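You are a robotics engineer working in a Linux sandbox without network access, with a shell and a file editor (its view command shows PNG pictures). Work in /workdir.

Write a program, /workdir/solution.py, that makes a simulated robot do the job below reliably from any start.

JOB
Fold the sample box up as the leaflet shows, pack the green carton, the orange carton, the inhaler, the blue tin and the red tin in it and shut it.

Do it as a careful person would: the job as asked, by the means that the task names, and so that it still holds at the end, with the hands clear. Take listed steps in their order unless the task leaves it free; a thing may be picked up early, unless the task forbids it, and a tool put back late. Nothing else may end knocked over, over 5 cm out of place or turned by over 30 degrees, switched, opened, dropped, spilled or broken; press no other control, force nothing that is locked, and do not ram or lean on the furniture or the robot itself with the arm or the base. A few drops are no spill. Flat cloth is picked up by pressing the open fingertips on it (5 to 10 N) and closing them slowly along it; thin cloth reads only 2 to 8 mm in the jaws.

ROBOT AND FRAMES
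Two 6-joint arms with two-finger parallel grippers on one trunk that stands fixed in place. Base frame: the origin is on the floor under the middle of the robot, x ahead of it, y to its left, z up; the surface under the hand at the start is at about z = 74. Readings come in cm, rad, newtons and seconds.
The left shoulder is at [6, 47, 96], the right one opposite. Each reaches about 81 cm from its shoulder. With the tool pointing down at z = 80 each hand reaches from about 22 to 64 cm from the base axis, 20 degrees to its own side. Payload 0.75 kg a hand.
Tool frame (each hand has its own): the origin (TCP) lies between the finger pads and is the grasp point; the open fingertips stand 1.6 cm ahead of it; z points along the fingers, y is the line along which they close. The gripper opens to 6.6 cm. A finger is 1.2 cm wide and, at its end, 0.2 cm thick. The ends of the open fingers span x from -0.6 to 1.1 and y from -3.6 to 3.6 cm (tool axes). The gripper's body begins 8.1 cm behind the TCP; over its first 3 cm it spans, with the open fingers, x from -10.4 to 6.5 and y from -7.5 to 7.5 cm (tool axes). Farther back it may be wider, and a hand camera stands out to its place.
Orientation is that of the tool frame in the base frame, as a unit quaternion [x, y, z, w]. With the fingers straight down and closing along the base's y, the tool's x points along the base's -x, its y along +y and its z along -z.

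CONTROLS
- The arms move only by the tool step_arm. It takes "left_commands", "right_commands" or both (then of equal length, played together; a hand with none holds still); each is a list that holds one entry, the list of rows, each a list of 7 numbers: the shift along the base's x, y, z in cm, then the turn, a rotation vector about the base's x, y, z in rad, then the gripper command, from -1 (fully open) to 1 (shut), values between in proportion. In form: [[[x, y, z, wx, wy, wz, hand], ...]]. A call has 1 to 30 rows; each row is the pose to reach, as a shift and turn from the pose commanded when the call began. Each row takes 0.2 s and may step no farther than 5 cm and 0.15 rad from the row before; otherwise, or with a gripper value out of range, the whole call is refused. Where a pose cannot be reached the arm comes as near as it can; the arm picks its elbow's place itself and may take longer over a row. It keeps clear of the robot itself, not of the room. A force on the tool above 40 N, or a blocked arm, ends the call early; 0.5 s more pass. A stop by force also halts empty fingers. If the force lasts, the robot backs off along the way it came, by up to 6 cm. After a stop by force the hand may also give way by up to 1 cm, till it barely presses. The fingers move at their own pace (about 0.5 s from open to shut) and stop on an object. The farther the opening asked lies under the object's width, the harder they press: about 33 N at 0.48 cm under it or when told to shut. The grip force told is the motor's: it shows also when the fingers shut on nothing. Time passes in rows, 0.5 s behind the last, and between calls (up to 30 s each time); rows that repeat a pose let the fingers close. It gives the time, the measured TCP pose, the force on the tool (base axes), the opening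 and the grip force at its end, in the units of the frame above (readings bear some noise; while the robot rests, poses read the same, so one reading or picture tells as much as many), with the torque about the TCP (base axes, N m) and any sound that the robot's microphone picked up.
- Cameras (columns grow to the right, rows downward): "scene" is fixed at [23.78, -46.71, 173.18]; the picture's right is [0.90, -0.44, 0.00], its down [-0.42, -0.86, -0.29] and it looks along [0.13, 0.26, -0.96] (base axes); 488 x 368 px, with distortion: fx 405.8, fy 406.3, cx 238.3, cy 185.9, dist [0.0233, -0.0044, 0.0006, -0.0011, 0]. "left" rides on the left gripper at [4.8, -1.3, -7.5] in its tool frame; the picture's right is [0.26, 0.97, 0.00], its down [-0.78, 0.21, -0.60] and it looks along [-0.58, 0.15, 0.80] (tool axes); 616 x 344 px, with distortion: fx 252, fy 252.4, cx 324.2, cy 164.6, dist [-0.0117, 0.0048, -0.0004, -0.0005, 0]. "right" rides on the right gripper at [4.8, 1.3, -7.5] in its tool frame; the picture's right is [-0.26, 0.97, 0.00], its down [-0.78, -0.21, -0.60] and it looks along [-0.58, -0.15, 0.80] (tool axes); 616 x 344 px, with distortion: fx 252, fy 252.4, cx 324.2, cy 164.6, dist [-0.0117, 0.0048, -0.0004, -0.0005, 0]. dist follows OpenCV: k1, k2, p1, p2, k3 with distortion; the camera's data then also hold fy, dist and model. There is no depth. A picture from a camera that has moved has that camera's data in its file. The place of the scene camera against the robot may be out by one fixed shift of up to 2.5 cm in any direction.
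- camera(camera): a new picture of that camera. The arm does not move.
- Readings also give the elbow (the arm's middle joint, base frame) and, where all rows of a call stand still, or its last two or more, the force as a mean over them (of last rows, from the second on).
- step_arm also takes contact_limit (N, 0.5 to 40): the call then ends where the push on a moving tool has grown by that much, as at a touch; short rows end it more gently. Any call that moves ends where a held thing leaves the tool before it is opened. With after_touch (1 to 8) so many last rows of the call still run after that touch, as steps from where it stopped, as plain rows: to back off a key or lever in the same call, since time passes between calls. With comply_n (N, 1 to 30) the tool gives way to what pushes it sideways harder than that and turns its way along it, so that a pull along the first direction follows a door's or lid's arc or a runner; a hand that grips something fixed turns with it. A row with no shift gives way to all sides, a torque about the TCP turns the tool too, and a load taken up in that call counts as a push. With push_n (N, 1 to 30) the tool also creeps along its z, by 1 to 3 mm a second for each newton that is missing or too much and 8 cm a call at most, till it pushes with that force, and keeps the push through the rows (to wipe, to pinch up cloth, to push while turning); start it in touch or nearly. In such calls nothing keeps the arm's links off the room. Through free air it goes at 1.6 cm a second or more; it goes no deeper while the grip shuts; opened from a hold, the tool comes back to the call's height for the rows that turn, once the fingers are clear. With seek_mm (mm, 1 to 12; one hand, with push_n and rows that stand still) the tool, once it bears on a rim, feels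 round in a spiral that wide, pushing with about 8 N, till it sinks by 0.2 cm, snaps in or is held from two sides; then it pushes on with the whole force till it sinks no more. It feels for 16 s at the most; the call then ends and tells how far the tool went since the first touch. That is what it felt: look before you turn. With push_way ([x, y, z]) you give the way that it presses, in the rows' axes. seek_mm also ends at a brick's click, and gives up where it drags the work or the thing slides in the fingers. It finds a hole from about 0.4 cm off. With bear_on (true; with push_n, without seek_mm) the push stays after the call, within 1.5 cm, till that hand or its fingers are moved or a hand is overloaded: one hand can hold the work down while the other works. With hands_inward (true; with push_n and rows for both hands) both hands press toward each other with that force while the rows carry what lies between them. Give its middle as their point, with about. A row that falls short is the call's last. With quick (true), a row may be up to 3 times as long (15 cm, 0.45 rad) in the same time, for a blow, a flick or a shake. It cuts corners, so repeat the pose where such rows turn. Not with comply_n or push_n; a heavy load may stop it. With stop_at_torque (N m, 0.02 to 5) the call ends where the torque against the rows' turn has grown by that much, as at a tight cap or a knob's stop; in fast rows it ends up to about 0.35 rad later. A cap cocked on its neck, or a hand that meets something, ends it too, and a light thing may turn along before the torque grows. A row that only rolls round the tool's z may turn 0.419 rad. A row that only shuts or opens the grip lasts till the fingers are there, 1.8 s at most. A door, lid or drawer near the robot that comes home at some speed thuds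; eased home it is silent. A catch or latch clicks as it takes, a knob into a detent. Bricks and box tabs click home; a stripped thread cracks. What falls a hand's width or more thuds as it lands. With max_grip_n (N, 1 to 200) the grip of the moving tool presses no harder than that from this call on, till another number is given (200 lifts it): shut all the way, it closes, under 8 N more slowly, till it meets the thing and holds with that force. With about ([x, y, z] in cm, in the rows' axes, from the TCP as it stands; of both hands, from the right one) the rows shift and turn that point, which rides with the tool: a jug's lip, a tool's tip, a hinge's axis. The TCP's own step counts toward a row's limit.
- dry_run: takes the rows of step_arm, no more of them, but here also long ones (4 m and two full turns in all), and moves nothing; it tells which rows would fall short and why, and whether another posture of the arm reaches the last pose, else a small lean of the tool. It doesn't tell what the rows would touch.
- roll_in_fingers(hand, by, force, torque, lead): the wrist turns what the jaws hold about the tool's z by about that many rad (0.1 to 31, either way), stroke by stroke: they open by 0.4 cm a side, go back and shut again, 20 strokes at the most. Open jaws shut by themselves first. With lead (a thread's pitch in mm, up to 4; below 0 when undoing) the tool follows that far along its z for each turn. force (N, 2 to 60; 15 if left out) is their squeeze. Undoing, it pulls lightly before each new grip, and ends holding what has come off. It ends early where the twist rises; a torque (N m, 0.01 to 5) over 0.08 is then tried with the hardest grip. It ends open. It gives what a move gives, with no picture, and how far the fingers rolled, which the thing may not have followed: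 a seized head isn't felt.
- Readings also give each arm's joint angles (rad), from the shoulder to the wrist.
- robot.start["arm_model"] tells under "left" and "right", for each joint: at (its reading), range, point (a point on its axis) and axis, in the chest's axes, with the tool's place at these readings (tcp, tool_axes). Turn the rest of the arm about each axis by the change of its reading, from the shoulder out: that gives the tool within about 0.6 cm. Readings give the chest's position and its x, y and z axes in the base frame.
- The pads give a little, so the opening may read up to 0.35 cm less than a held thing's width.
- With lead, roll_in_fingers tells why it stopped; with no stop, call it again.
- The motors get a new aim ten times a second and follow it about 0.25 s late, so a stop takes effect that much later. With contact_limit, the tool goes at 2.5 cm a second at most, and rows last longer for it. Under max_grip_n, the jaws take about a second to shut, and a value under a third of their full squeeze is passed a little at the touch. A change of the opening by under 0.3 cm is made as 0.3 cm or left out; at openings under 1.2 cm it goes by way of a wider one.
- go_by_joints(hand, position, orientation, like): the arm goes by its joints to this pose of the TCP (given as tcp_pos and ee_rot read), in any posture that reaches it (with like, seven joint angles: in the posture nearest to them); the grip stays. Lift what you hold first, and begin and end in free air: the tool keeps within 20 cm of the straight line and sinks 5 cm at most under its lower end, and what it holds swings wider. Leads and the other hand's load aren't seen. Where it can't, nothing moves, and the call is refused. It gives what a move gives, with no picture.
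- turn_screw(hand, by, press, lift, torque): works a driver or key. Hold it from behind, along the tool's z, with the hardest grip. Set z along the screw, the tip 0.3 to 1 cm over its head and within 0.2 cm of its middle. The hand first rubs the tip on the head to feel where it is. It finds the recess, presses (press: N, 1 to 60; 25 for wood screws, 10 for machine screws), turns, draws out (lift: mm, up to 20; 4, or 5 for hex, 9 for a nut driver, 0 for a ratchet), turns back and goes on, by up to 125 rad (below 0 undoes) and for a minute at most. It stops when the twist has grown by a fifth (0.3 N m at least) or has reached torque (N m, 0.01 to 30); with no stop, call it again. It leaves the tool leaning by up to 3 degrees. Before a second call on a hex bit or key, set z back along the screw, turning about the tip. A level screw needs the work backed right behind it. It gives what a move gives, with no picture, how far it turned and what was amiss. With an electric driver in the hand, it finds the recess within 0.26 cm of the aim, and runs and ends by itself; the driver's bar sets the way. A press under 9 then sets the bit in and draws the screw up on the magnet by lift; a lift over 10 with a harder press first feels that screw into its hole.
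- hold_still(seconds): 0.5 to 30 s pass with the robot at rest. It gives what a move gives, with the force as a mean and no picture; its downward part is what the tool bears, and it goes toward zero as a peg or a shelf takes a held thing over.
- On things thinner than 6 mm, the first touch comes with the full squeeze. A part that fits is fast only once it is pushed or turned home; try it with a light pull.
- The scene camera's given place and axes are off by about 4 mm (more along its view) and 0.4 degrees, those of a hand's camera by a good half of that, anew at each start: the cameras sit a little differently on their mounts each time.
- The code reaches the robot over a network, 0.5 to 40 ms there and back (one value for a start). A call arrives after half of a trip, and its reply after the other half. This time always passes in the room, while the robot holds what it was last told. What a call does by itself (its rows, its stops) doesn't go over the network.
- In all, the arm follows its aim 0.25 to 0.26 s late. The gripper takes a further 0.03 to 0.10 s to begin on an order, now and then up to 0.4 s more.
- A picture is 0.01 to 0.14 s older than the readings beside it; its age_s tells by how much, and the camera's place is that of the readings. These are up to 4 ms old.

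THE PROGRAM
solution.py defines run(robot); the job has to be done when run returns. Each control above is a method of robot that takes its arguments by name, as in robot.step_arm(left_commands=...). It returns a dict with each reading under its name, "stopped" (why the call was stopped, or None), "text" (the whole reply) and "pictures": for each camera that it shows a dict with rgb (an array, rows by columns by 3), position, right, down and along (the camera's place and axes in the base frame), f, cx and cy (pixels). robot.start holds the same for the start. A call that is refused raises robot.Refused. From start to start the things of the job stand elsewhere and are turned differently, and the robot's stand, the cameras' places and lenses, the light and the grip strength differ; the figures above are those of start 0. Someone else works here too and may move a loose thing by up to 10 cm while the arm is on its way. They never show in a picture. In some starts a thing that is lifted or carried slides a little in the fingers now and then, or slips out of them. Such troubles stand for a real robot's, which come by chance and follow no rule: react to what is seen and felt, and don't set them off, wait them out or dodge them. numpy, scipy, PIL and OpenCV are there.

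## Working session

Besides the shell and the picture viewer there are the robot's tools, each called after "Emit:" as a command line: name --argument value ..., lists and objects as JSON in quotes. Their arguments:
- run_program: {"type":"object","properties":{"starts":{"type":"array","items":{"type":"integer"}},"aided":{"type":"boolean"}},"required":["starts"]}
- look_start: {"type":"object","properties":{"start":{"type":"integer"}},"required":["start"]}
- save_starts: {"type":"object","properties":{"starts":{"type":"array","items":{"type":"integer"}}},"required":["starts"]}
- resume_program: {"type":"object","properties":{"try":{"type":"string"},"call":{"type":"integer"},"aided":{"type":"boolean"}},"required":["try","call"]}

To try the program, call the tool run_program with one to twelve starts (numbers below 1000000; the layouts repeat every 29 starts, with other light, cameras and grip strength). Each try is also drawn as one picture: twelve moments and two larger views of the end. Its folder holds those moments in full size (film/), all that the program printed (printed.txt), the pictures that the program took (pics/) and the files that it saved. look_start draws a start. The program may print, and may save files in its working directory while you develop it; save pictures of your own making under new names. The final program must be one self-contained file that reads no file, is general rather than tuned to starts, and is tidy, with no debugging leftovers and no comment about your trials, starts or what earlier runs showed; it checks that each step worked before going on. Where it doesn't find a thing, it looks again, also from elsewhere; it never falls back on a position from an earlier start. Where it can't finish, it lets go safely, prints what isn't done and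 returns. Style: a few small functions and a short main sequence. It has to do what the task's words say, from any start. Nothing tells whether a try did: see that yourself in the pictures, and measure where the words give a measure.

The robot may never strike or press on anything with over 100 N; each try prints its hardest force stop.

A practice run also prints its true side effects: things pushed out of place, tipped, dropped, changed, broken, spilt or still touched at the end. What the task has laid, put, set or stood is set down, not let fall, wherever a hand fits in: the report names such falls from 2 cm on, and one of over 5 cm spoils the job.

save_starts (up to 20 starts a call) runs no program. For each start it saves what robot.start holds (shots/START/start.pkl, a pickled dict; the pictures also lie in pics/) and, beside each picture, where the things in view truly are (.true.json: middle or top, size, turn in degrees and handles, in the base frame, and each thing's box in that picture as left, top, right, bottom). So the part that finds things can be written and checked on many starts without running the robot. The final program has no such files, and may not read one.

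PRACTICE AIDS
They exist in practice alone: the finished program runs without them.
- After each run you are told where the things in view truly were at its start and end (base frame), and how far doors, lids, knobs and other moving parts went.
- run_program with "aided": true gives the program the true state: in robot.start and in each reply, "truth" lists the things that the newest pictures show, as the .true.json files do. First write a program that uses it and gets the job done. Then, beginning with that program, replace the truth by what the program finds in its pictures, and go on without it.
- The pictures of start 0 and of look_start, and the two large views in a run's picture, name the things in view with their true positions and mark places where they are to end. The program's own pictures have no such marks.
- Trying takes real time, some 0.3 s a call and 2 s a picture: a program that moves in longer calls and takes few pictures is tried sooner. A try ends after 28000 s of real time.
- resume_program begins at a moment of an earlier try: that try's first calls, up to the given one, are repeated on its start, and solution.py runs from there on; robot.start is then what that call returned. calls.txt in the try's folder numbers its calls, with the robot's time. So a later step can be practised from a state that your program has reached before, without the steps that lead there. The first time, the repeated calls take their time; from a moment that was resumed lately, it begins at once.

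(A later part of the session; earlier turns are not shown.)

```bash
cd /workdir; cat > stats.py <<'E'
import json,pickle,numpy as np
names=set()
for i in range(40):
    T={}
    for c in ['scene','right','left']:
        for t in json.load(open(f'shots/{i}/pics/000_{c}.true.json'))['things']: T[t['name']]=t
    names|=set(T)
    s=pickle.load(open(f'shots/{i}/start.pkl','rb'))
    b=T['sample box']; bo=T.get('sample board',{})
    print(i,b['centre'],b['size'],b['yaw'],'| board',bo.get('centre'),bo.get('yaw'),'| cam',s['pictures']['scene']['position'],round(s['pictures']['scene']['f']),'| sh',s['arm_model']['left']['point'][1],s['arm_model']['right']['point'][1],s['chest position'], s['left_tcp_pos'], s['right_tcp_pos'])
print(names)
E
python3 stats.py
```

```text
0 [42.4, -26.6, 74.1] [18.3, 14.3, 0.3] -174.0 | board [39.2, 11.4, 74.4] -164.0 | cam [ 23.78 -46.71 173.18] 406 | sh [6.0, 47.0, 0.0] [6.0, -47.0, 0.0] [0.0, 0.0, 95.98] [33.84, 10.01, 101.62] [36.48, -20.29, 104.57]
1 [32.9, -17.8, 74.1] [18.3, 14.3, 0.3] 158.0 | board [44.7, 22.5, 74.4] -150.0 | cam [-17.03   7.96 203.87] 503 | sh [6.0, 47.0, 0.0] [6.0, -47.0, 0.0] [0.01, 0.01, 96.01] [32.57, 26.19, 104.56] [34.85, -4.52, 97.66]
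2 [36.0, -31.3, 74.1] [18.3, 14.3, 0.3] 177.0 | board [40.9, 5.6, 74.4] -159.0 | cam [ -2.99 -39.08 211.14] 503 | sh [6.0, 47.0, 0.0] [6.0, -47.0, 0.0] [0.01, -0.01, 95.99] [34.27, 8.16, 99.4] [30.93, -17.12, 107.12]
3 [34.4, -15.5, 74.1] [18.3, 14.3, 0.3] -159.0 | board None None | cam [ 20.94  16.61 171.77] 471 | sh [6.0, 47.0, 0.0] [6.0, -47.0, 0.0] [0.0, 0.02, 96.0] [39.59, 25.05, 105.52] [32.98, -12.54, 99.69]
4 [32.2, -12.4, 74.1] [18.3, 14.3, 0.3] 150.0 | board [38.8, 23.4, 74.4] -41.0 | cam [ 20.27 -74.62 141.52] 391 | sh [6.0, 47.0, 0.0] [6.0, -47.0, 0.0] [-0.01, -0.01, 95.99] [33.49, 25.06, 105.51] [28.81, -2.2, 107.51]
5 [37.1, -15.0, 74.1] [18.3, 14.3, 0.3] -174.0 | board None None | cam [  3.78 -26.82 207.14] 503 | sh [6.0, 47.0, 0.0] [6.0, -47.0, 0.0] [-0.01, 0.01, 96.0] [42.35, 30.72, 105.42] [34.45, -7.49, 99.08]
6 [27.6, -22.7, 74.1] [18.3, 14.3, 0.3] 174.0 | board [48.2, 10.6, 74.4] -41.0 | cam [ 13.94 -41.94 173.79] 430 | sh [6.0, 47.0, 0.0] [6.0, -47.0, 0.0] [-0.01, 0.02, 95.98] [33.7, 10.43, 97.59] [31.64, -15.71, 102.57]
7 [27.1, -23.6, 74.1] [18.3, 14.3, 0.3] 156.0 | board [43.3, 13.7, 74.4] -123.0 | cam [ -6.62  -3.67 206.31] 503 | sh [6.0, 47.0, 0.0] [6.0, -47.0, 0.0] [-0.01, -0.01, 96.0] [27.06, 10.19, 106.65] [32.14, -14.62, 103.6]
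8 [32.9, -15.7, 74.1] [18.3, 14.3, 0.3] 162.0 | board [44.3, 15.3, 74.4] -151.0 | cam [-13.76  -1.24 204.85] 503 | sh [6.0, 47.0, 0.0] [6.0, -47.0, 0.0] [0.01, 0.01, 96.0] [43.84, 30.88, 96.85] [34.44, -7.41, 97.79]
9 [29.8, -22.2, 74.1] [18.3, 14.3, 0.3] 166.0 | board [41.5, 14.8, 74.4] -169.0 | cam [  7.22 -12.2  175.19] 436 | sh [6.0, 47.0, 0.0] [6.0, -47.0, 0.0] [-0.02, 0.0, 96.0] [42.65, 21.82, 98.33] [37.78, -17.61, 98.85]
10 [36.2, -8.1, 74.1] [18.3, 14.3, 0.3] -165.0 | board [46.0, 22.1, 74.4] -129.0 | cam [ 22.24  25.82 172.84] 327 | sh [6.0, 47.0, 0.0] [6.0, -47.0, 0.0] [-0.0, -0.0, 95.99] [39.36, 37.66, 102.01] [28.69, -2.2, 101.04]
11 [34.5, -22.2, 74.1] [18.3, 14.3, 0.3] 173.0 | board [38.6, 16.0, 74.4] 10.0 | cam [ -0.94 -19.92 207.88] 503 | sh [6.0, 47.0, 0.0] [6.0, -47.0, 0.0] [-0.0, 0.02, 96.0] [38.62, 15.63, 98.02] [39.58, -12.62, 97.04]
12 [33.2, -6.6, 74.1] [18.3, 14.3, 0.3] 165.0 | board None None | cam [ -34.96 -102.66  195.4 ] 503 | sh [6.0, 47.0, 0.0] [6.0, -47.0, 0.0] [0.0, -0.01, 96.01] [29.97, 32.56, 106.26] [34.93, -4.36, 98.15]
13 [32.0, -14.3, 74.1] [18.3, 14.3, 0.3] -158.0 | board [41.0, 24.1, 74.4] 128.0 | cam [  7.68  -7.83 179.23] 469 | sh [6.0, 47.0, 0.0] [6.0, -47.0, 0.0] [0.01, -0.0, 96.0] [45.86, 32.53, 101.96] [28.71, -2.89, 106.21]
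14 [27.2, -24.1, 74.1] [18.3, 14.3, 0.3] 171.0 | board [44.8, 15.8, 74.4] -65.0 | cam [-36.43  38.79 182.15] 503 | sh [6.0, 47.0, 0.0] [6.0, -47.0, 0.0] [-0.02, 0.01, 96.0] [32.14, 14.58, 102.98] [34.27, -7.85, 99.88]
15 [29.1, -16.8, 74.1] [18.3, 14.3, 0.3] -149.0 | board None None | cam [  0.82 -21.12 169.78] 410 | sh [6.0, 47.0, 0.0] [6.0, -47.0, 0.0] [0.01, 0.01, 96.0] [35.97, 21.1, 102.52] [39.6, -12.81, 96.53]
16 [34.5, -11.6, 74.1] [18.3, 14.3, 0.3] 169.0 | board [36.6, 18.4, 74.4] -86.0 | cam [  5.46   6.   168.44] 371 | sh [6.0, 47.0, 0.0] [6.0, -47.0, 0.0] [0.01, -0.0, 96.0] [35.75, 27.86, 98.71] [34.93, -4.17, 97.75]
17 [29.6, -17.9, 74.1] [18.3, 14.3, 0.3] 172.0 | board [48.0, 21.4, 74.4] 22.0 | cam [-14.73   9.91 203.91] 503 | sh [6.0, 47.0, 0.0] [6.0, -47.0, 0.0] [0.0, -0.01, 96.0] [35.95, 21.23, 104.13] [33.61, -10.62, 100.92]
18 [38.0, -9.3, 74.1] [18.3, 14.3, 0.3] 150.0 | board [36.7, 27.9, 74.4] -134.0 | cam [ 15.39  -7.87 176.94] 389 | sh [6.0, 47.0, 0.0] [6.0, -47.0, 0.0] [-0.01, 0.01, 96.0] [40.21, 38.34, 100.22] [35.18, -2.6, 102.57]
19 [38.9, -23.6, 74.1] [18.3, 14.3, 0.3] -160.0 | board [48.8, 10.7, 74.4] -3.0 | cam [ 29.32  13.98 172.91] 438 | sh [6.0, 47.0, 0.0] [6.0, -47.0, 0.0] [0.0, 0.0, 95.99] [32.8, 13.08, 104.25] [31.74, -15.51, 103.57]
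20 [29.4, -17.5, 74.1] [18.3, 14.3, 0.3] 153.0 | board [45.4, 10.5, 74.4] 87.0 | cam [ 16.96 -32.35 173.37] 369 | sh [6.0, 47.0, 0.0] [6.0, -47.0, 0.0] [0.01, 0.02, 96.0] [38.69, 15.54, 98.32] [33.02, -12.38, 99.75]
21 [36.7, -21.5, 74.1] [18.3, 14.3, 0.3] 178.0 | board None None | cam [ 17.81 -32.57 173.43] 348 | sh [6.0, 47.0, 0.0] [6.0, -47.0, 0.0] [-0.01, 0.0, 95.97] [35.92, 21.36, 105.07] [32.88, -12.61, 99.97]
22 [43.7, -17.2, 74.1] [18.3, 14.3, 0.3] 178.0 | board [43.5, 23.7, 74.4] -46.0 | cam [-34.71 -73.13 162.19] 503 | sh [6.0, 47.0, 0.0] [6.0, -47.0, 0.0] [0.01, -0.02, 96.0] [35.08, 22.55, 97.99] [34.16, -8.64, 97.62]
23 [45.9, -25.8, 74.1] [18.3, 14.3, 0.3] 169.0 | board None None | cam [ 26.79 -15.09 176.1 ] 503 | sh [6.0, 47.0, 0.0] [6.0, -47.0, 0.0] [-0.0, -0.0, 95.99] [28.01, 7.02, 106.9] [37.17, -18.79, 98.71]
24 [39.3, -24.9, 74.1] [18.3, 14.3, 0.3] 171.0 | board None None | cam [ -2.44  -2.36 227.57] 441 | sh [6.0, 47.0, 0.0] [6.0, -47.0, 0.0] [0.0, 0.01, 96.0] [32.49, 71.88, 106.02] [32.07, -14.76, 104.92]
25 [38.7, -10.5, 74.1] [18.3, 14.3, 0.3] -158.0 | board [54.4, 16.5, 74.4] -91.0 | cam [ 21.8   19.05 169.59] 380 | sh [6.0, 47.0, 0.0] [6.0, -47.0, 0.0] [-0.02, 0.02, 96.02] [46.76, 31.52, 99.44] [33.73, -10.24, 103.35]
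26 [43.6, -22.3, 74.1] [18.3, 14.3, 0.3] -169.0 | board [47.3, 10.8, 74.4] -7.0 | cam [ 25.67 -19.56 175.15] 473 | sh [6.0, 47.0, 0.0] [6.0, -47.0, 0.0] [0.0, 0.01, 95.99] [38.06, 17.19, 98.79] [36.67, -19.88, 103.79]
27 [35.2, -19.9, 74.1] [18.3, 14.3, 0.3] 170.0 | board None None | cam [ 15.24 -26.17 170.7 ] 394 | sh [6.0, 47.0, 0.0] [6.0, -47.0, 0.0] [-0.0, 0.0, 95.99] [31.07, 16.87, 106.56] [33.23, -11.75, 103.17]
28 [29.8, -12.0, 74.1] [18.3, 14.3, 0.3] -155.0 | board [43.3, 25.8, 74.4] 138.0 | cam [-14.39 -23.87 206.21] 503 | sh [6.0, 47.0, 0.0] [6.0, -47.0, 0.0] [0.0, 0.0, 95.98] [35.12, 33.0, 101.99] [28.69, -1.34, 94.49]
29 [42.4, -26.6, 74.1] [18.3, 14.3, 0.3] -174.0 | board None None | cam [ 21.15 -19.13 178.01] 431 | sh [6.0, 47.0, 0.0] [6.0, -47.0, 0.0] [-0.0, -0.01, 95.99] [27.65, 8.4, 107.19] [36.77, -19.65, 99.19]
30 [32.9, -17.9, 74.1] [18.3, 14.3, 0.3] 158.0 | board [44.7, 22.5, 74.4] -150.0 | cam [ -5.11 -17.03 208.65] 503 | sh [6.0, 47.0, 0.0] [6.0, -47.0, 0.0] [0.01, -0.01, 96.0] [31.89, 27.02, 107.52] [34.98, -4.09, 102.7]
31 [36.0, -31.3, 74.1] [18.3, 14.3, 0.3] 177.0 | board [40.9, 5.6, 74.4] -159.0 | cam [ 11.6  -38.53 178.7 ] 406 | sh [6.0, 47.0, 0.0] [6.0, -47.0, 0.0] [0.01, 0.01, 96.01] [33.94, 9.64, 102.26] [46.4, -37.67, 102.24]
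32 [34.4, -15.5, 74.1] [18.3, 14.3, 0.3] -159.0 | board [50.0, 18.0, 74.4] 87.0 | cam [ 26.69   5.87 175.42] 440 | sh [6.0, 47.0, 0.0] [6.0, -47.0, 0.0] [-0.01, 0.02, 96.01] [37.6, 18.06, 98.99] [34.21, -8.46, 99.82]
33 [32.2, -12.4, 74.1] [18.3, 14.3, 0.3] 150.0 | board None None | cam [7.0000e-02 1.0550e+01 1.7351e+02] 447 | sh [6.0, 47.0, 0.0] [6.0, -47.0, 0.0] [0.01, 0.0, 96.0] [45.57, 38.59, 100.42] [34.48, -7.21, 97.2]
34 [37.1, -15.0, 74.1] [18.3, 14.3, 0.3] -174.0 | board [43.6, 19.4, 74.4] -61.0 | cam [  1.15 -24.47 205.84] 503 | sh [6.0, 47.0, 0.0] [6.0, -47.0, 0.0] [-0.02, 0.0, 96.0] [35.94, 26.71, 102.26] [28.39, -4.93, 105.8]
35 [27.6, -22.7, 74.1] [18.3, 14.3, 0.3] 174.0 | board None None | cam [-18.37 -18.07 204.31] 503 | sh [6.0, 47.0, 0.0] [6.0, -47.0, 0.0] [0.01, -0.01, 96.0] [32.35, 14.16, 104.31] [38.81, -21.68, 98.59]
36 [27.1, -23.6, 74.1] [18.3, 14.3, 0.3] 156.0 | board [43.3, 13.7, 74.4] -123.0 | cam [  5.53   2.17 172.2 ] 384 | sh [6.0, 47.0, 0.0] [6.0, -47.0, 0.0] [-0.02, -0.01, 96.01] [38.16, 16.81, 98.44] [32.66, -13.38, 99.14]
37 [32.9, -15.7, 74.1] [18.3, 14.3, 0.3] 162.0 | board [44.3, 15.3, 74.4] -151.0 | cam [ 11.78 -37.58 170.05] 410 | sh [6.0, 47.0, 0.0] [6.0, -47.0, 0.0] [-0.02, 0.01, 96.0] [31.32, 16.4, 106.34] [33.03, -12.38, 104.61]
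38 [29.8, -22.2, 74.1] [18.3, 14.3, 0.3] 166.0 | board [41.5, 14.8, 74.4] -169.0 | cam [ 15.68 -36.65 173.73] 372 | sh [6.0, 47.0, 0.0] [6.0, -47.0, 0.0] [0.02, -0.01, 96.01] [32.65, 13.45, 105.01] [33.89, -9.69, 100.95]
39 [36.2, -8.1, 74.1] [18.3, 14.3, 0.3] -165.0 | board None None | cam [ 13.1   22.59 207.68] 475 | sh [6.0, 47.0, 0.0] [6.0, -47.0, 0.0] [-0.01, 0.0, 96.02] [42.02, 31.72, 101.78] [34.63, -6.0, 97.97]
{'red tin', 'sample box left lid wing', 'sample box right back ear', 'orange carton', 'sample box right side', 'sample box', 'sample box back wall', 'green carton', 'sample box leaflet', 'sample box left front ear', 'sample box wall top', 'sample box left back ear', 'sample box lid', 'blue tin', 'sample box front wall', 'sample box inner wall', 'sample box right front ear', 'sample box left side', 'sample box inside', 'inhaler', 'sample board'}
```

```bash
cd /workdir; cat > stats2.py <<'E'
import json,pickle,numpy as np
for i in range(40):
    T={}
    for c in ['scene','right','left']:
        for t in json.load(open(f'shots/{i}/pics/000_{c}.true.json'))['things']: T[t['name']]=t
    if 'sample box leaflet' in T: print(i,{k:v for k,v in T['sample box leaflet'].items() if k not in('name','box')})
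    if i==4:
        for t in T.values(): print(t)
E
python3 stats2.py
```

```text
{'name': 'sample box', 'centre': [32.2, -12.4, 74.1], 'size': [18.3, 14.3, 0.3], 'yaw': 150.0, 'tilt': 0, 'foot_top_z': [74.0, 74.3], 'box': [-3, -20, 64, 29]}
{'name': 'green carton', 'centre': [45.9, 31.6, 75.8], 'size': [6.2, 3.6, 1.8], 'yaw': -41.0, 'tilt': 0, 'foot_top_z': [74.9, 76.7], 'box': [317, 104, 361, 144]}
{'name': 'sample box inside', 'top': [32.1, -12.5, 74.3], 'size': [15.6, 10.6], 'yaw': 150.0}
{'name': 'orange carton', 'centre': [41.6, 26.6, 75.8], 'size': [5.6, 3.2, 1.8], 'yaw': -41.0, 'tilt': 0, 'foot_top_z': [74.9, 76.7], 'box': [294, 70, 337, 111]}
{'name': 'inhaler', 'centre': [37.5, 21.1, 75.8], 'size': [7.1, 4.0, 1.9], 'yaw': -41.0, 'tilt': 0, 'foot_top_z': [74.9, 76.8], 'box': [258, 24, 314, 67]}
{'name': 'blue tin', 'centre': [29.9, 18.6, 75.8], 'size': [3.8, 3.8, 1.8], 'yaw': -41.0, 'tilt': 0, 'foot_top_z': [74.9, 76.7], 'box': [260, -19, 293, 1]}
{'name': 'red tin', 'centre': [35.5, 13.8, 75.8], 'size': [3.4, 3.4, 1.8], 'yaw': -41.0, 'tilt': 0, 'foot_top_z': [74.9, 76.7], 'box': [217, 5, 247, 36]}
{'name': 'sample board', 'centre': [38.8, 23.4, 74.4], 'size': [16.0, 28.0, 0.9], 'yaw': -41.0, 'tilt': 0, 'foot_top_z': [74.0, 74.9], 'box': [186, -19, 390, 156]}
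{'name': 'sample box right front ear', 'centre': [26.9, 1.8, 74.1], 'handles': [[28.4, 3.6, 74.1]], 'moves': 'turns', 'axis': [0.87, -0.49, 0.0], 'pivot': [25.4, -0.7, 74.1], 'now': -0.0, 'shut_open': [90.0, 0.0]}
{'name': 'sample box front wall', 'centre': [36.9, -4.0, 74.1], 'moves': 'turns', 'axis': [0.87, -0.49, 0.0], 'pivot': [35.7, -6.1, 74.1], 'now': -0.0, 'shut_open': [90.0, 0.0], 'box': [46, -19, 121, 57]}
{'name': 'sample box right side', 'centre': [22.1, -6.6, 74.1], 'moves': 'turns', 'axis': [0.49, 0.87, 0.0], 'pivot': [24.2, -7.8, 74.1], 'now': 0.0, 'shut_open': [90.0, 0.0]}
{'name': 'sample box wall top', 'centre': [38.3, -1.6, 74.1], 'moves': 'turns', 'axis': [0.87, -0.49, 0.0], 'pivot': [38.1, -1.9, 74.1], 'now': -0.0, 'shut_open': [90.0, 0.0], 'box': [87, -19, 128, 58]}
{'name': 'sample box inner wall', 'centre': [39.6, 0.8, 74.1], 'handles': [[40.4, 2.2, 74.1]], 'moves': 'turns', 'axis': [0.87, -0.49, 0.0], 'pivot': [38.5, -1.3, 74.1], 'now': -0.0, 'shut_open': [90.0, 0.0], 'box': [92, -19, 182, 80]}
{'name': 'sample box right back ear', 'centre': [17.4, -15.0, 74.1], 'handles': [[16.7, -17.0, 74.1]], 'moves': 'turns', 'axis': [-0.87, 0.49, 0.0], 'pivot': [18.7, -12.5, 74.1], 'now': 0.0, 'shut_open': [90.0, 0.0]}
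{'name': 'sample box back wall', 'centre': [27.4, -20.7, 74.1], 'moves': 'turns', 'axis': [-0.87, 0.49, 0.0], 'pivot': [28.6, -18.6, 74.1], 'now': -0.0, 'shut_open': [90.0, 0.0]}
{'name': 'sample box left front ear', 'centre': [47.1, -9.6, 74.1], 'handles': [[47.3, -7.1, 74.1]], 'moves': 'turns', 'axis': [0.87, -0.49, 0.0], 'pivot': [45.7, -12.2, 74.1], 'now': -0.0, 'shut_open': [90.0, 0.0], 'box': [35, 28, 93, 79]}
14 {'centre': [58.8, -31.2, 87.3], 'size': [42.0, 19.3, 26.5], 'yaw': -81.0, 'tilt': 0, 'foot_top_z': [74.0, 100.5]}
30 {'centre': [59.8, -23.3, 87.3], 'size': [42.0, 19.3, 26.5], 'yaw': -92.0, 'tilt': 0, 'foot_top_z': [74.0, 100.5]}
31 {'centre': [73.8, -35.9, 87.3], 'size': [42.0, 19.3, 26.5], 'yaw': -104.0, 'tilt': 0, 'foot_top_z': [74.0, 100.5]}
35 {'centre': [65.4, -32.2, 87.3], 'size': [42.0, 19.3, 26.5], 'yaw': -85.0, 'tilt': 0, 'foot_top_z': [74.0, 100.5]}
```

Emit:
look_start --start 4

```text
t: 0.0
left_tcp_pos: [33.49, 25.06, 105.51]
left_ee_rot: [0.002, 1.0, 0.004, -0.004]
left_wrist_force: [-1.2, 0.2, -0.2]
left_moment: [0.01, -0.02, -0.02]
left_gripper_width: 6.6
left_grip_force: 0.1
left_joint angles: [0.674, -0.017, 0.0, 1.609, 0.0, 1.564, 0.668]
left_elbow: [10.21, 43.6, 126.1]
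right_tcp_pos: [28.81, -2.2, 107.51]
right_ee_rot: [-0.002, 1.0, -0.007, -0.003]
right_wrist_force: [1.3, 1.0, 0.8]
right_moment: [-0.06, 0.04, 0.06]
right_gripper_width: 6.6
right_grip_force: 0.1
right_joint angles: [1.1, 0.639, 0.0, 0.557, 0.0, 1.962, 1.096]
right_elbow: [16.29, -26.79, 116.5]
chest position: [-0.01, -0.01, 95.99]
chest axes: [[1.0, -0.0002, 0.0], [0.0002, 1.0, 0.0], [0.0, 0.0, 1.0]]
pictures: runs/003_start4/pics/000_scene.png, runs/003_start4/pics/000_right.png, runs/003_start4/pics/000_left.png
```

View /workdir/runs/003_start4/pics/000_scene.png

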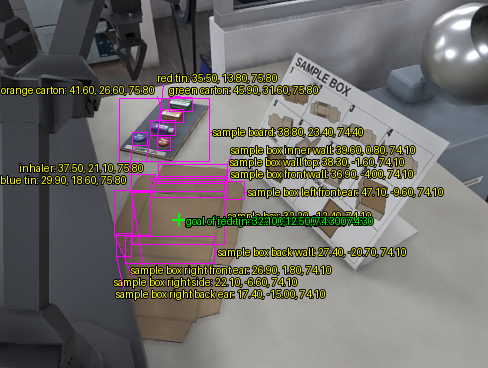

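```bash
cd /workdir; cat > solution.py <<'E'
import numpy as np, os, sys, time
from scipy.spatial.transform import Rotation as Rot

class Arm:
    def __init__(s, robot, side):
        s.robot, s.side = robot, side
        s.p = np.array(robot.start[side+'_tcp_pos']); s.R = Rot.from_quat(robot.start[side+'_ee_rot']); s.g=-1
    def go(s, p, R, g=None, **kw):
        g = s.g if g is None else g
        d = np.array(p)-s.p; w = (R*s.R.inv()).as_rotvec()
        n = int(max(np.linalg.norm(d)/3, np.linalg.norm(w)/0.12, 1))+1
        rows = [[*(d*k/n), *(w*k/n), g] for k in range(1,n+1)]
        r = s.robot.step_arm(**{s.side+'_commands':[rows]}, **kw)
        s.p, s.R, s.g = np.array(p,float), R, g
        return r

def run(robot):
    print(os.getcwd(), os.listdir('.'), sys.version, os.path.exists('/workdir/stats.py'))
    print([a for a in dir(robot) if not a.startswith('_')])
    print(robot.start.get('truth'))
    a = Arm(robot,'right')
    D = Rot.from_quat([0,1,0,0])
    for p,pitch,yaw in [((30,-22,105),-0.5,0),((38,-13,103),-0.5,0.1),((38,-23,103),-0.5,0.1),((38,-33,103),-0.5,0.1),((36,-13,94),-0.5,0.1),((36,-23,94),-0.5,0.1),((36,-33,94),-0.5,0.1)]:
        r=a.go(p, Rot.from_rotvec([0,0,yaw])*Rot.from_rotvec([0,pitch,0])*D)
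        print(r['text'], list(r['pictures']))
        c=robot.camera(camera='right')
        print(c['text'], c.keys())
    print(c.get('truth'))
E
```

```text
(no output)
```

Emit:
run_program --starts '[30]' --aided true

```text
start 30: the program ran to its end; ended at 11 s after 14 calls; force stops 0; side effects: none; picture: runs/004_start30/film.png
truly, at the start (base frame, cm): sample box middle [32.9, -17.9, 74.1], turned 158.0 degrees; green carton middle [50.1, 13.2, 75.8], turned -150.0 degrees; sample box inside top [32.8, -18.0, 74.3], turned 158.0 degrees; orange carton middle [46.8, 18.9, 75.8], turned -150.0 degrees; inhaler middle [43.1, 24.6, 75.8], turned -150.0 degrees; blue tin middle [43.3, 32.5, 75.8], turned -150.0 degrees; red tin middle [36.9, 28.9, 75.8], turned -150.0 degrees; sample box inner wall middle [38.5, -3.8, 74.1], turned to 0.0 degrees (shut 90.0, open 0.0); sample box wall top middle [37.5, -6.3, 74.1], turned to -0.0 degrees (shut 90.0, open 0.0); sample box front wall middle [36.4, -8.9, 74.1], turned to -0.0 degrees (shut 90.0, open 0.0); sample box right front ear middle [25.7, -4.5, 74.1], turned to -0.0 degrees (shut 90.0, open 0.0); sample box left front ear middle [47.3, -13.1, 74.1], turned to -0.0 degrees (shut 90.0, open 0.0); sample box right side middle [22.1, -13.6, 74.1], turned to 0.0 degrees (shut 90.0, open 0.0); sample box left side middle [43.7, -22.1, 74.1], turned to 0.0 degrees (shut 90.0, open 0.0); sample board middle [44.7, 22.5, 74.4], turned -150.0 degrees; sample box leaflet middle [59.8, -23.3, 87.3], turned -92.0 degrees
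truly, at the end (base frame, cm): sample box middle [32.9, -17.9, 74.1], turned 158.0 degrees; green carton middle [50.1, 13.2, 75.8], turned -150.0 degrees; sample box inside top [32.8, -18.0, 74.3], turned 158.0 degrees; orange carton middle [46.8, 18.9, 75.8], turned -150.0 degrees; inhaler middle [43.1, 24.6, 75.8], turned -150.0 degrees; blue tin middle [43.3, 32.5, 75.8], turned -150.0 degrees; red tin middle [36.9, 28.9, 75.8], turned -150.0 degrees; sample box left back ear middle [40.1, -31.0, 74.1], turned to 0.0 degrees (shut 90.0, open 0.0); sample box left lid wing middle [35.7, -39.4, 74.1], turned to 0.0 degrees (shut 90.0, open 0.0); sample box back wall middle [29.3, -26.8, 74.1], turned to -0.0 degrees (shut 90.0, open 0.0); sample box lid middle [26.0, -35.3, 74.1], turned to 0.0 degrees (shut 90.0, open 0.0); sample box left side middle [43.7, -22.1, 74.1], turned to 0.0 degrees (shut 90.0, open 0.0); sample box lid flap middle [22.8, -43.3, 74.1], turned to 0.0 degrees (shut 90.0, open 0.0); sample box leaflet middle [59.8, -23.3, 87.3], turned -92.0 degrees; sample box right back ear middle [18.6, -22.5, 74.1], turned to 0.0 degrees (shut 90.0, open 0.0); sample box left front ear middle [47.3, -13.1, 74.1], turned to -0.0 degrees (shut 90.0, open 0.0)
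truly, parts that move: sample box inner wall turns from 90 (shut) to 0 (open) degrees: 0 at the start, 0 to 0 on the way, 0 at the end; sample box wall top turns from 90 (shut) to 0 (open) degrees: -0 at the start, -0 to -0 on the way, -0 at the end; sample box front wall turns from 90 (shut) to 0 (open) degrees: -0 at the start, -0 to -0 on the way, -0 at the end; sample box right front ear turns from 90 (shut) to 0 (open) degrees: -0 at the start, -0 to -0 on the way, -0 at the end; sample box left front ear turns from 90 (shut) to 0 (open) degrees: -0 at the start, -0 to -0 on the way, -0 at the end; sample box right side turns from 90 (shut) to 0 (open) degrees: 0 at the start, 0 to 0 on the way, 0 at the end; sample box left side turns from 90 (shut) to 0 (open) degrees: 0 at the start, 0 to 0 on the way, 0 at the end; sample box back wall turns from 90 (shut) to 0 (open) degrees: -0 at the start, -0 to -0 on the way, -0 at the end
ton', 'centre': [50.1, 13.2, 75.8], 'size': [6.2, 3.6, 1.8], 'yaw': -150.0, 'tilt': 0, 'foot_top_z': [74.9, 76.7]}, {'name': 'sample box inside', 'top': [32.8, -18.0, 74.3], 'size': [15.6, 10.6], 'yaw': 158.0}, {'name': 'orange carton', 'centre': [46.8, 18.9, 75.8], 'size': [5.6, 3.2, 1.8], 'yaw': -150.0, 'tilt': 0, 'foot_top_z': [74.9, 76.7]}, {'name': 'inhaler', 'centre': [43.1, 24.6, 75.8], 'size': [7.1, 4.0, 1.9], 'yaw': -150.0, 'tilt': 0, 'foot_top_z': [74.9, 76.8]}, {'name': 'blue tin', 'centre': [43.3, 32.5, 75.8], 'size': [3.8, 3.8, 1.8], 'yaw': -150.0, 'tilt': 0, 'foot_top_z': [74.9, 76.7]}, {'name': 'red tin', 'centre': [36.9, 28.9, 75.8], 'size': [3.4, 3.4, 1.8], 'yaw': -150.0, 'tilt': 0, 'foot_top_z': [74.9, 76.7]}, {'name': 'sample box left back ear', 'centre': [40.1, -31.0, 74.1], 'handles': [[38.4, -32.6, 74.1]], 'moves':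 'turns', 'axis': [-0.93, 0.37, 0.0], 'pivot': [41.2, -28.5, 74.1], 'now': 0.0, 'shut_open': [90.0, 0.0]}, {'name': 'sample box left lid wing', 'centre': [35.7, -39.4, 74.1], 'handles': [[36.6, -41.0, 74.1]], 'moves': 'turns', 'axis': [-0.37, -0.93, 0.0], 'pivot': [34.0, -38.5, 74.1], 'now': 0.0, 'shut_open': [90.0, 0.0]}, {'name': 'sample box back wall', 'centre': [29.3, -26.8, 74.1], 'moves': 'turns', 'axis': [-0.93, 0.37, 0.0], 'pivot': [30.2, -24.5, 74.1], 'now': -0.0, 'shut_open': [90.0, 0.0]}, {'name': 'sample box lid', 'centre': [26.0, -35.3, 74.1], 'moves': 'turns', 'axis': [-0.93, 0.37, 0.0], 'pivot': [28.4, -29.1, 74.1], 'now': 0.0, 'shut_open': [90.0, 0.0]}, {'name': 'sample box left side', 'centre': [43.7, -22.1, 74.1], 'moves': 'turns', 'axis': [-0.37, -0.93, 0.0], 'pivot': [41.4, -21.2, 74.1], 'now': 0.0, 'shut_open': [90.0, 0.0]}, {'name': 'sample box lid flap', 'centre': [22.8, -43.3, 74.1], 'handles': [[22.3, -44.5, 74.1]], 'moves': 'turns', 'axis': [-0.93, 0.37, 0.0], 'pivot': [23.5, -41.4, 74.1], 'now': 0.0, 'shut_open': [90.0, 0.0]}, {'name': 'sample box leaflet', 'centre': [59.8, -23.3, 87.3], 'size': [42.0, 19.3, 26.5], 'yaw': -92.0, 'tilt': 0, 'foot_top_z': [74.0, 100.5]}, {'name': 'sample box right back ear', 'centre': [18.6, -22.5, 74.1], 'handles': [[18.2, -24.6, 74.1]], 'moves': 'turns', 'axis': [-0.93, 0.37, 0.0], 'pivot': [19.5, -19.9, 74.1], 'now': 0.0, 'shut_open': [90.0, 0.0]}, {'name': 'sample box left front ear', 'centre': [47.3, -13.1, 74.1], 'handles': [[47.2, -10.6, 74.1]], 'moves': 'turns', 'axis': [0.93, -0.37, 0.0], 'pivot': [46.3, -15.8, 74.1], 'now': -0.0, 'shut_open': [90.0, 0.0]}]
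```

```bash
cd /workdir/runs/004_start30; ls -R . | head -60; cut -c1-400 printed.txt | head -70; cat calls.txt | cut -c1-200
```

```text
.:
calls.txt
film
film.png
pics
printed.txt
solution.py

./film:
00_0s.png
01_0s.png
02_0s.png
03_6s.png
04_6s.png
05_6s.png
06_6s.png
07_6s.png
08_6s.png
09_11s.png
10_11s.png
11_11s.png

./pics:
000_left.json
000_left.png
000_right.json
000_right.png
000_scene.json
000_scene.png
002_right.json
002_right.png
004_right.json
004_right.png
006_right.json
006_right.png
009_right.json
009_right.png
011_right.json
011_right.png
013_right.json
013_right.png
015_right.json
015_right.png
/workdir/runs/004_start30 ['.link', 'solution.py', 'printed.txt', 'pics'] 3.13.15 (main, Aug  5 2026, 12:25:43) [GCC 15.3.0] True
['Refused', 'start']
[{'name': 'sample box', 'centre': [32.9, -17.9, 74.1], 'size': [18.3, 14.3, 0.3], 'yaw': 158.0, 'tilt': 0, 'foot_top_z': [74.0, 74.3]}, {'name': 'green carton', 'centre': [50.1, 13.2, 75.8], 'size': [6.2, 3.6, 1.8], 'yaw': -150.0, 'tilt': 0, 'foot_top_z': [74.9, 76.7]}, {'name': 'sample box inside', 'top': [32.8, -18.0, 74.3], 'size': [15.6, 10.6], 'yaw': 158.0}, {'name': 'orange carton', 'centre'
t: 1.9
left_tcp_pos: [31.89, 27.03, 107.51]
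left_ee_rot: [0.002, 1.0, 0.005, -0.006]
left_wrist_force: [0.8, -0.2, 2.0]
left_moment: [0.15, 0.14, -0.05]
left_gripper_width: 6.59
left_grip_force: 0.1
left_joint angles: [0.656, -0.098, 0.0, 1.634, 0.0, 1.62, 0.653]
left_elbow: [8.4, 45.21, 126.42]
right_tcp_pos: [30.16, -22.07, 105.63]
right_ee_rot: [-0.003, 0.969, 0.001, 0.245]
right_wrist_force: [4.4, 6.0, 2.8]
right_moment: [-0.12, 0.16, -0.07]
right_gripper_width: 6.59
right_grip_force: 0.1
right_joint angles: [1.038, -0.227, 0.0, 1.911, -0.449, 1.222, 1.134]
right_elbow: [5.49, -47.79, 126.6]
right joints allow a turn about the tool's z of: [1.92, -4.189]
chest position: [0.01, -0.01, 96.0]
chest axes: [[1.0, 0.0, 0.0], [0.0, 1.0, 0.0], [0.0, 0.0, 1.0]] []
taken dict_keys(['stopped', 'text', 'taken', 'truth', 'pictures'])
t: 3.5
left_tcp_pos: [31.89, 27.03, 107.51]
left_ee_rot: [0.002, 1.0, 0.005, -0.006]
left_wrist_force: [1.1, 0.2, 1.6]
left_moment: [0.12, 0.11, 0.01]
left_gripper_width: 6.59
left_grip_force: 0.0
left_joint angles: [0.656, -0.098, 0.0, 1.634, 0.0, 1.62, 0.653]
left_elbow: [8.4, 45.21, 126.42]
right_tcp_pos: [37.64, -13.25, 103.15]
right_ee_rot: [-0.051, 0.968, 0.014, 0.244]
right_wrist_force: [-4.5, -7.7, -3.1]
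right_moment: [-0.25, 0.04, -0.08]
right_gripper_width: 6.59
right_grip_force: 0.1
right_joint angles: [0.974, 0.133, 0.0, 1.58, -0.41, 1.129, 0.99]
right_elbow: [11.49, -38.81, 124.89]
right joints allow a turn about the tool's z of: [1.92, -4.014]
chest position: [0.01, -0.01, 96.0]
chest axes: [[1.0, 0.0, 0.0], [0.0, 1.0, 0.0], [0.0, 0.0, 1.0]] []
taken dict_keys(['stopped', 'text', 'taken', 'truth', 'pictures'])
t: 4.8
left_tcp_pos: [31.89, 27.03, 107.5]
left_ee_rot: [0.002, 1.0, 0.005, -0.005]
left_wrist_force: [1.2, -0.5, 1.3]
left_moment: [0.11, 0.1, -0.02]
left_gripper_width: 6.59
left_grip_force: 0.2
left_joint angles: [0.656, -0.098, 0.0, 1.634, 0.0, 1.62, 0.653]
left_elbow: [8.4, 45.21, 126.42]
right_tcp_pos: [37.85, -22.86, 102.91]
right_ee_rot: [-0.051, 0.968, 0.013, 0.244]
right_wrist_force: [5.6, 6.8, 1.4]
right_moment: [-0.23, 0.08, -0.06]
right_gripper_width: 6.59
right_grip_force: 0.0
right_joint angles: [0.801, -0.103, 0.0, 1.873, -0.367, 1.012, 0.834]
right_elbow: [7.98, -44.91, 126.5]
right joints allow a turn about the tool's z of: [2.094, -3.84]
chest position: [0.01, -0.01, 96.0]
chest axes: [[1.0, 0.0, 0.0], [0.0, 1.0, 0.0], [0.0, 0.0, 1.0]] []
taken dict_keys(['stopped', 'text', 'taken', 'truth', 'pictures'])
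t: 6.1
left_tcp_pos: [31.89, 27.02, 107.5]
left_ee_rot: [0.002, 1.0, 0.005, -0.005]
left_wrist_force: [2.1, -0.3, 0.9]
1 1.9 s step_arm
2 2.0 s camera
3 3.5 s step_arm
4 3.5 s camera
5 4.8 s step_arm
6 4.8 s camera
7 6.1 s step_arm
8 6.2 s camera
9 8.3 s step_arm
10 8.3 s camera
11 9.6 s step_arm
12 9.6 s camera
13 10.9 s step_arm
14 11.0 s camera
```

View /workdir/runs/004_start30/film.png

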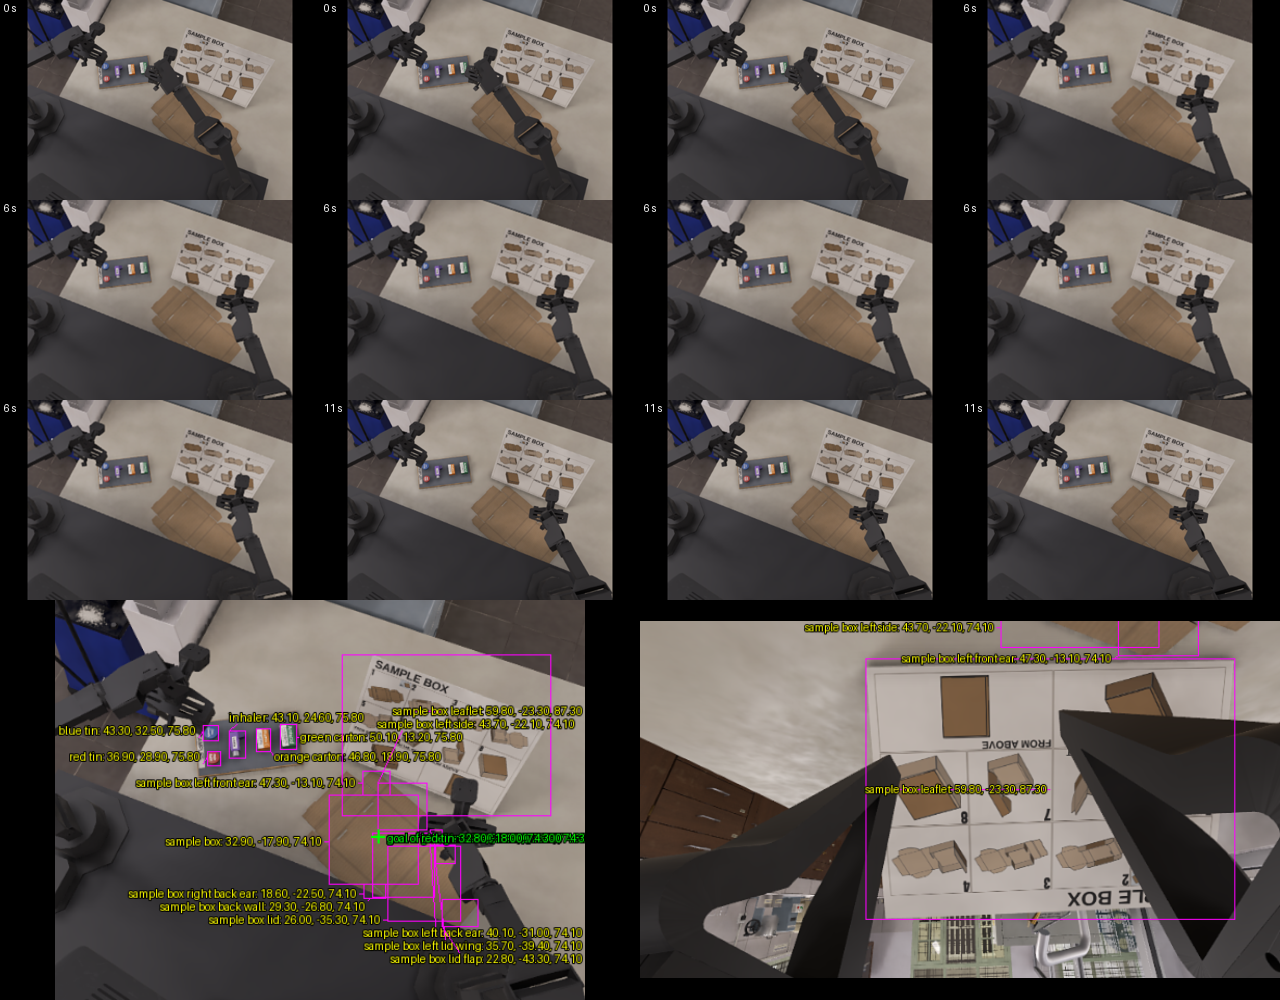

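```bash
cd /workdir; python3 -c "
import cv2,numpy as np
ims=[cv2.rotate(cv2.imread(f'runs/004_start30/pics/{i:03d}_right.png'),cv2.ROTATE_180) for i in [2,4,6,9,11,13]]
m=np.vstack([np.hstack(ims[r*2:r*2+2]) for r in range(3)])
cv2.imwrite('m.png',cv2.resize(m,None,fx=1.5,fy=1.5,interpolation=cv2.INTER_CUBIC))
"
```

```text
(no output)
```

View /workdir/m.png

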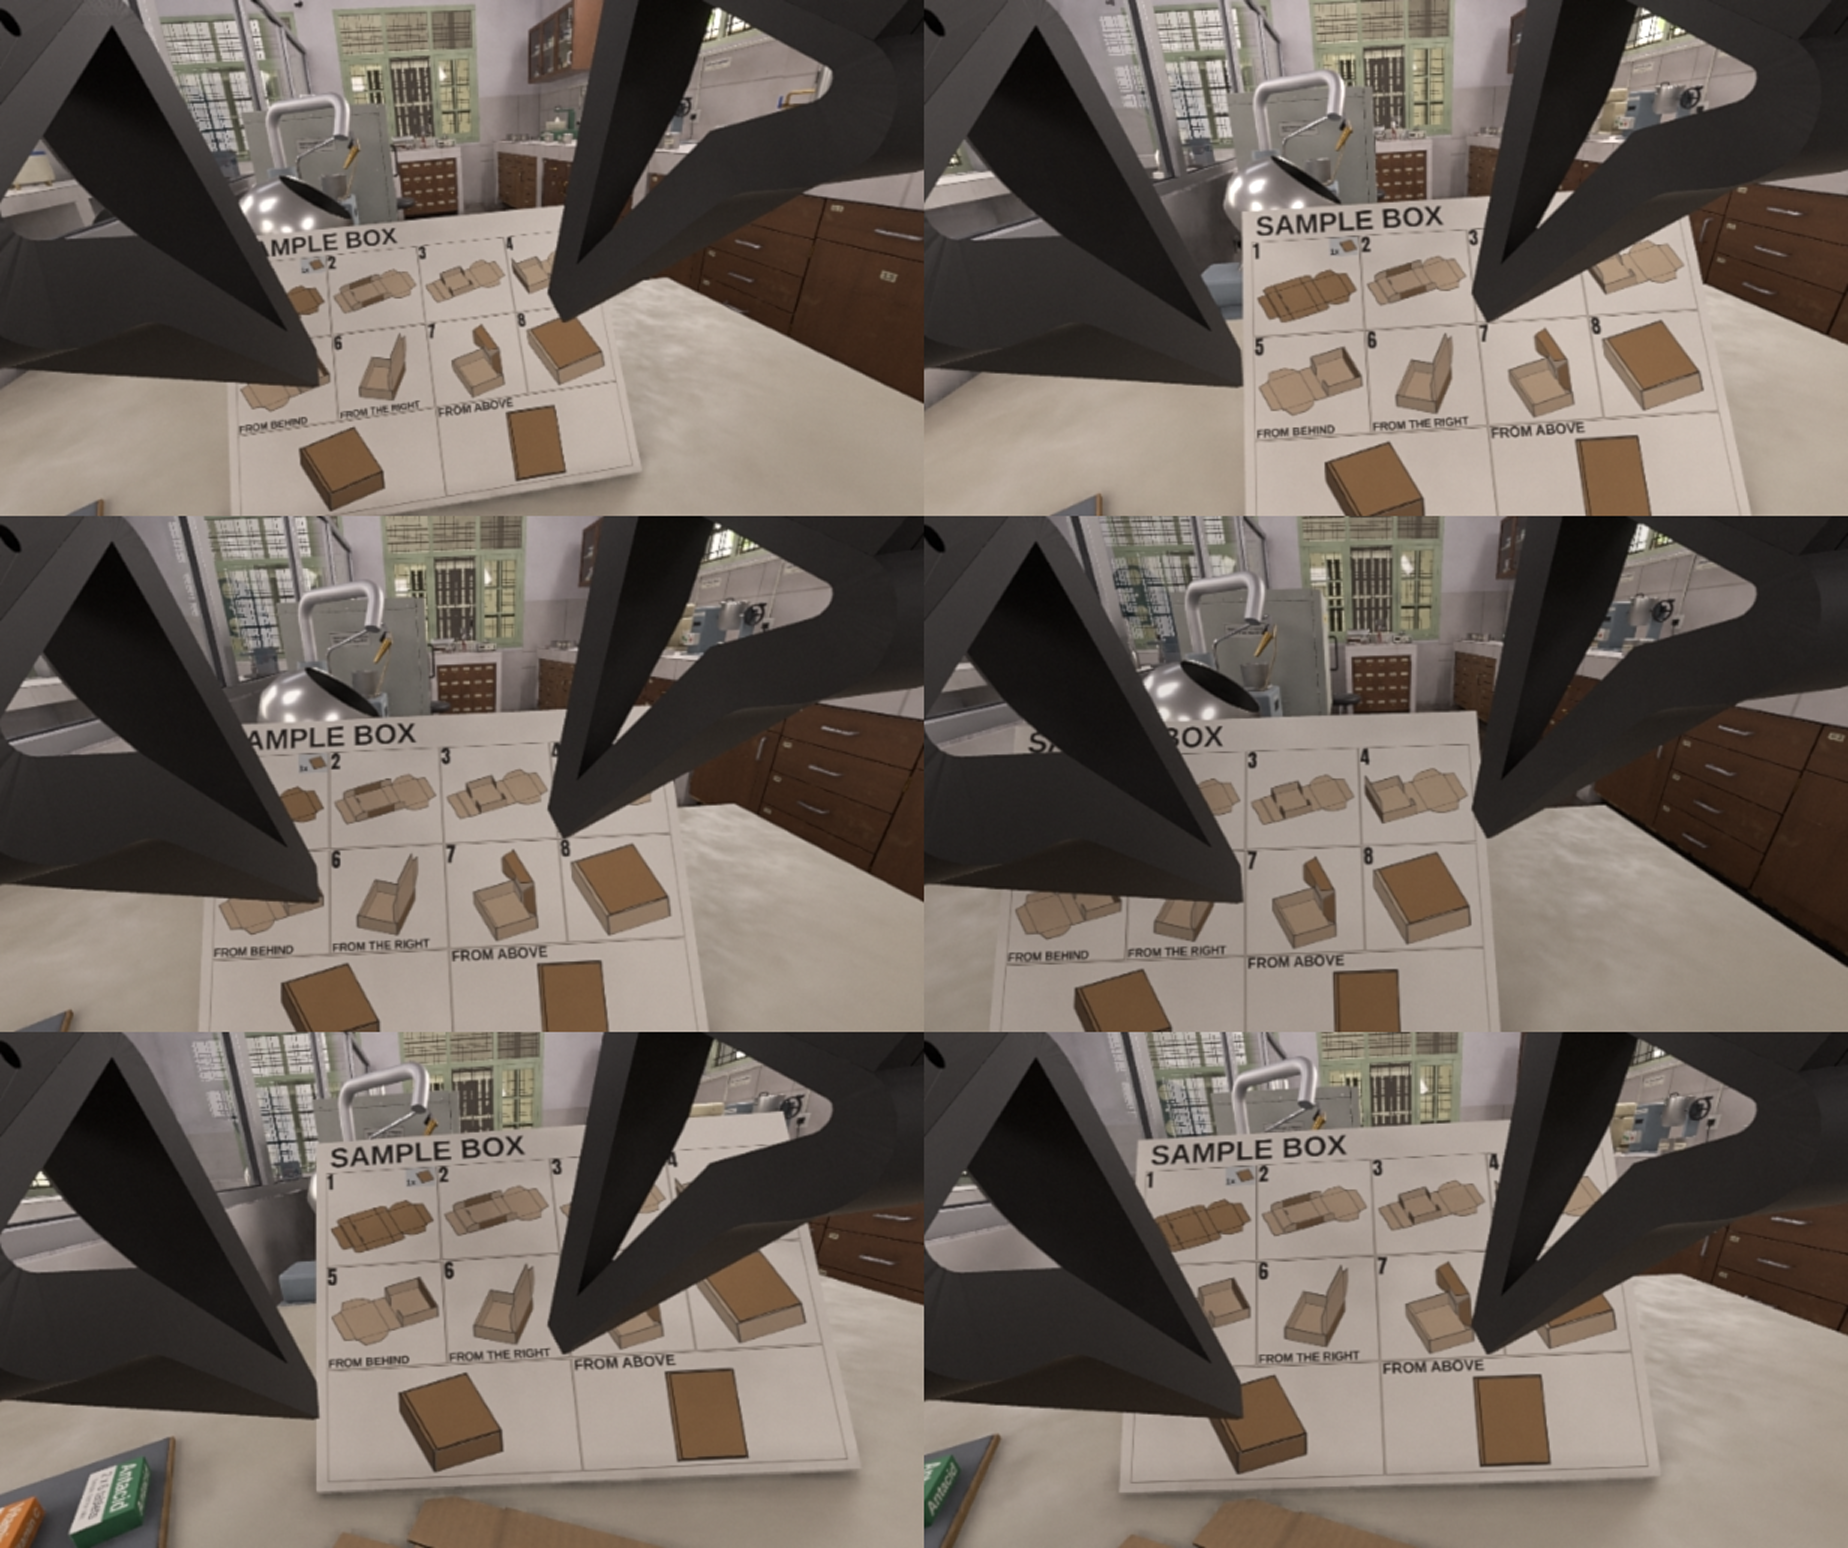

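```bash
cd /workdir; cat > solution.py <<'E'
import numpy as np, os, sys, time
from scipy.spatial.transform import Rotation as Rot

class Arm:
    def __init__(s, robot, side):
        s.robot, s.side = robot, side
        s.p = np.array(robot.start[side+'_tcp_pos']); s.R = Rot.from_quat(robot.start[side+'_ee_rot']); s.g=-1
    def go(s, p, R, g=None, **kw):
        g = s.g if g is None else g
        d = np.array(p)-s.p; w = (R*s.R.inv()).as_rotvec()
        n = int(max(np.linalg.norm(d)/3, np.linalg.norm(w)/0.12, 1))+1
        rows = [[*(d*k/n), *(w*k/n), g] for k in range(1,n+1)]
        r = s.robot.step_arm(**{s.side+'_commands':[rows]}, **kw)
        s.p, s.R, s.g = np.array(p,float), R, g
        return r

def run(robot):
    a = Arm(robot,'right')
    D = Rot.from_quat([0,1,0,0])
    a.go((38,-10,104),D)
    for p,pitch,yaw in [((53,-10,101),-0.5,0.1),((53,-20,101),-0.5,0.1),((53,-30,101),-0.5,0.1),((53,-39,101),-0.5,0.1),((48,-39,95),-0.5,0.1),((48,-30,95),-0.5,0.1),((48,-20,95),-0.5,0.1),((48,-10,95),-0.5,0.1),((42,-14,88),-0.5,0.1)]:
        r=a.go(p, Rot.from_rotvec([0,0,yaw])*Rot.from_rotvec([0,pitch,0])*D)
        c=robot.camera(camera='right')
E
```

```text
(no output)
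```

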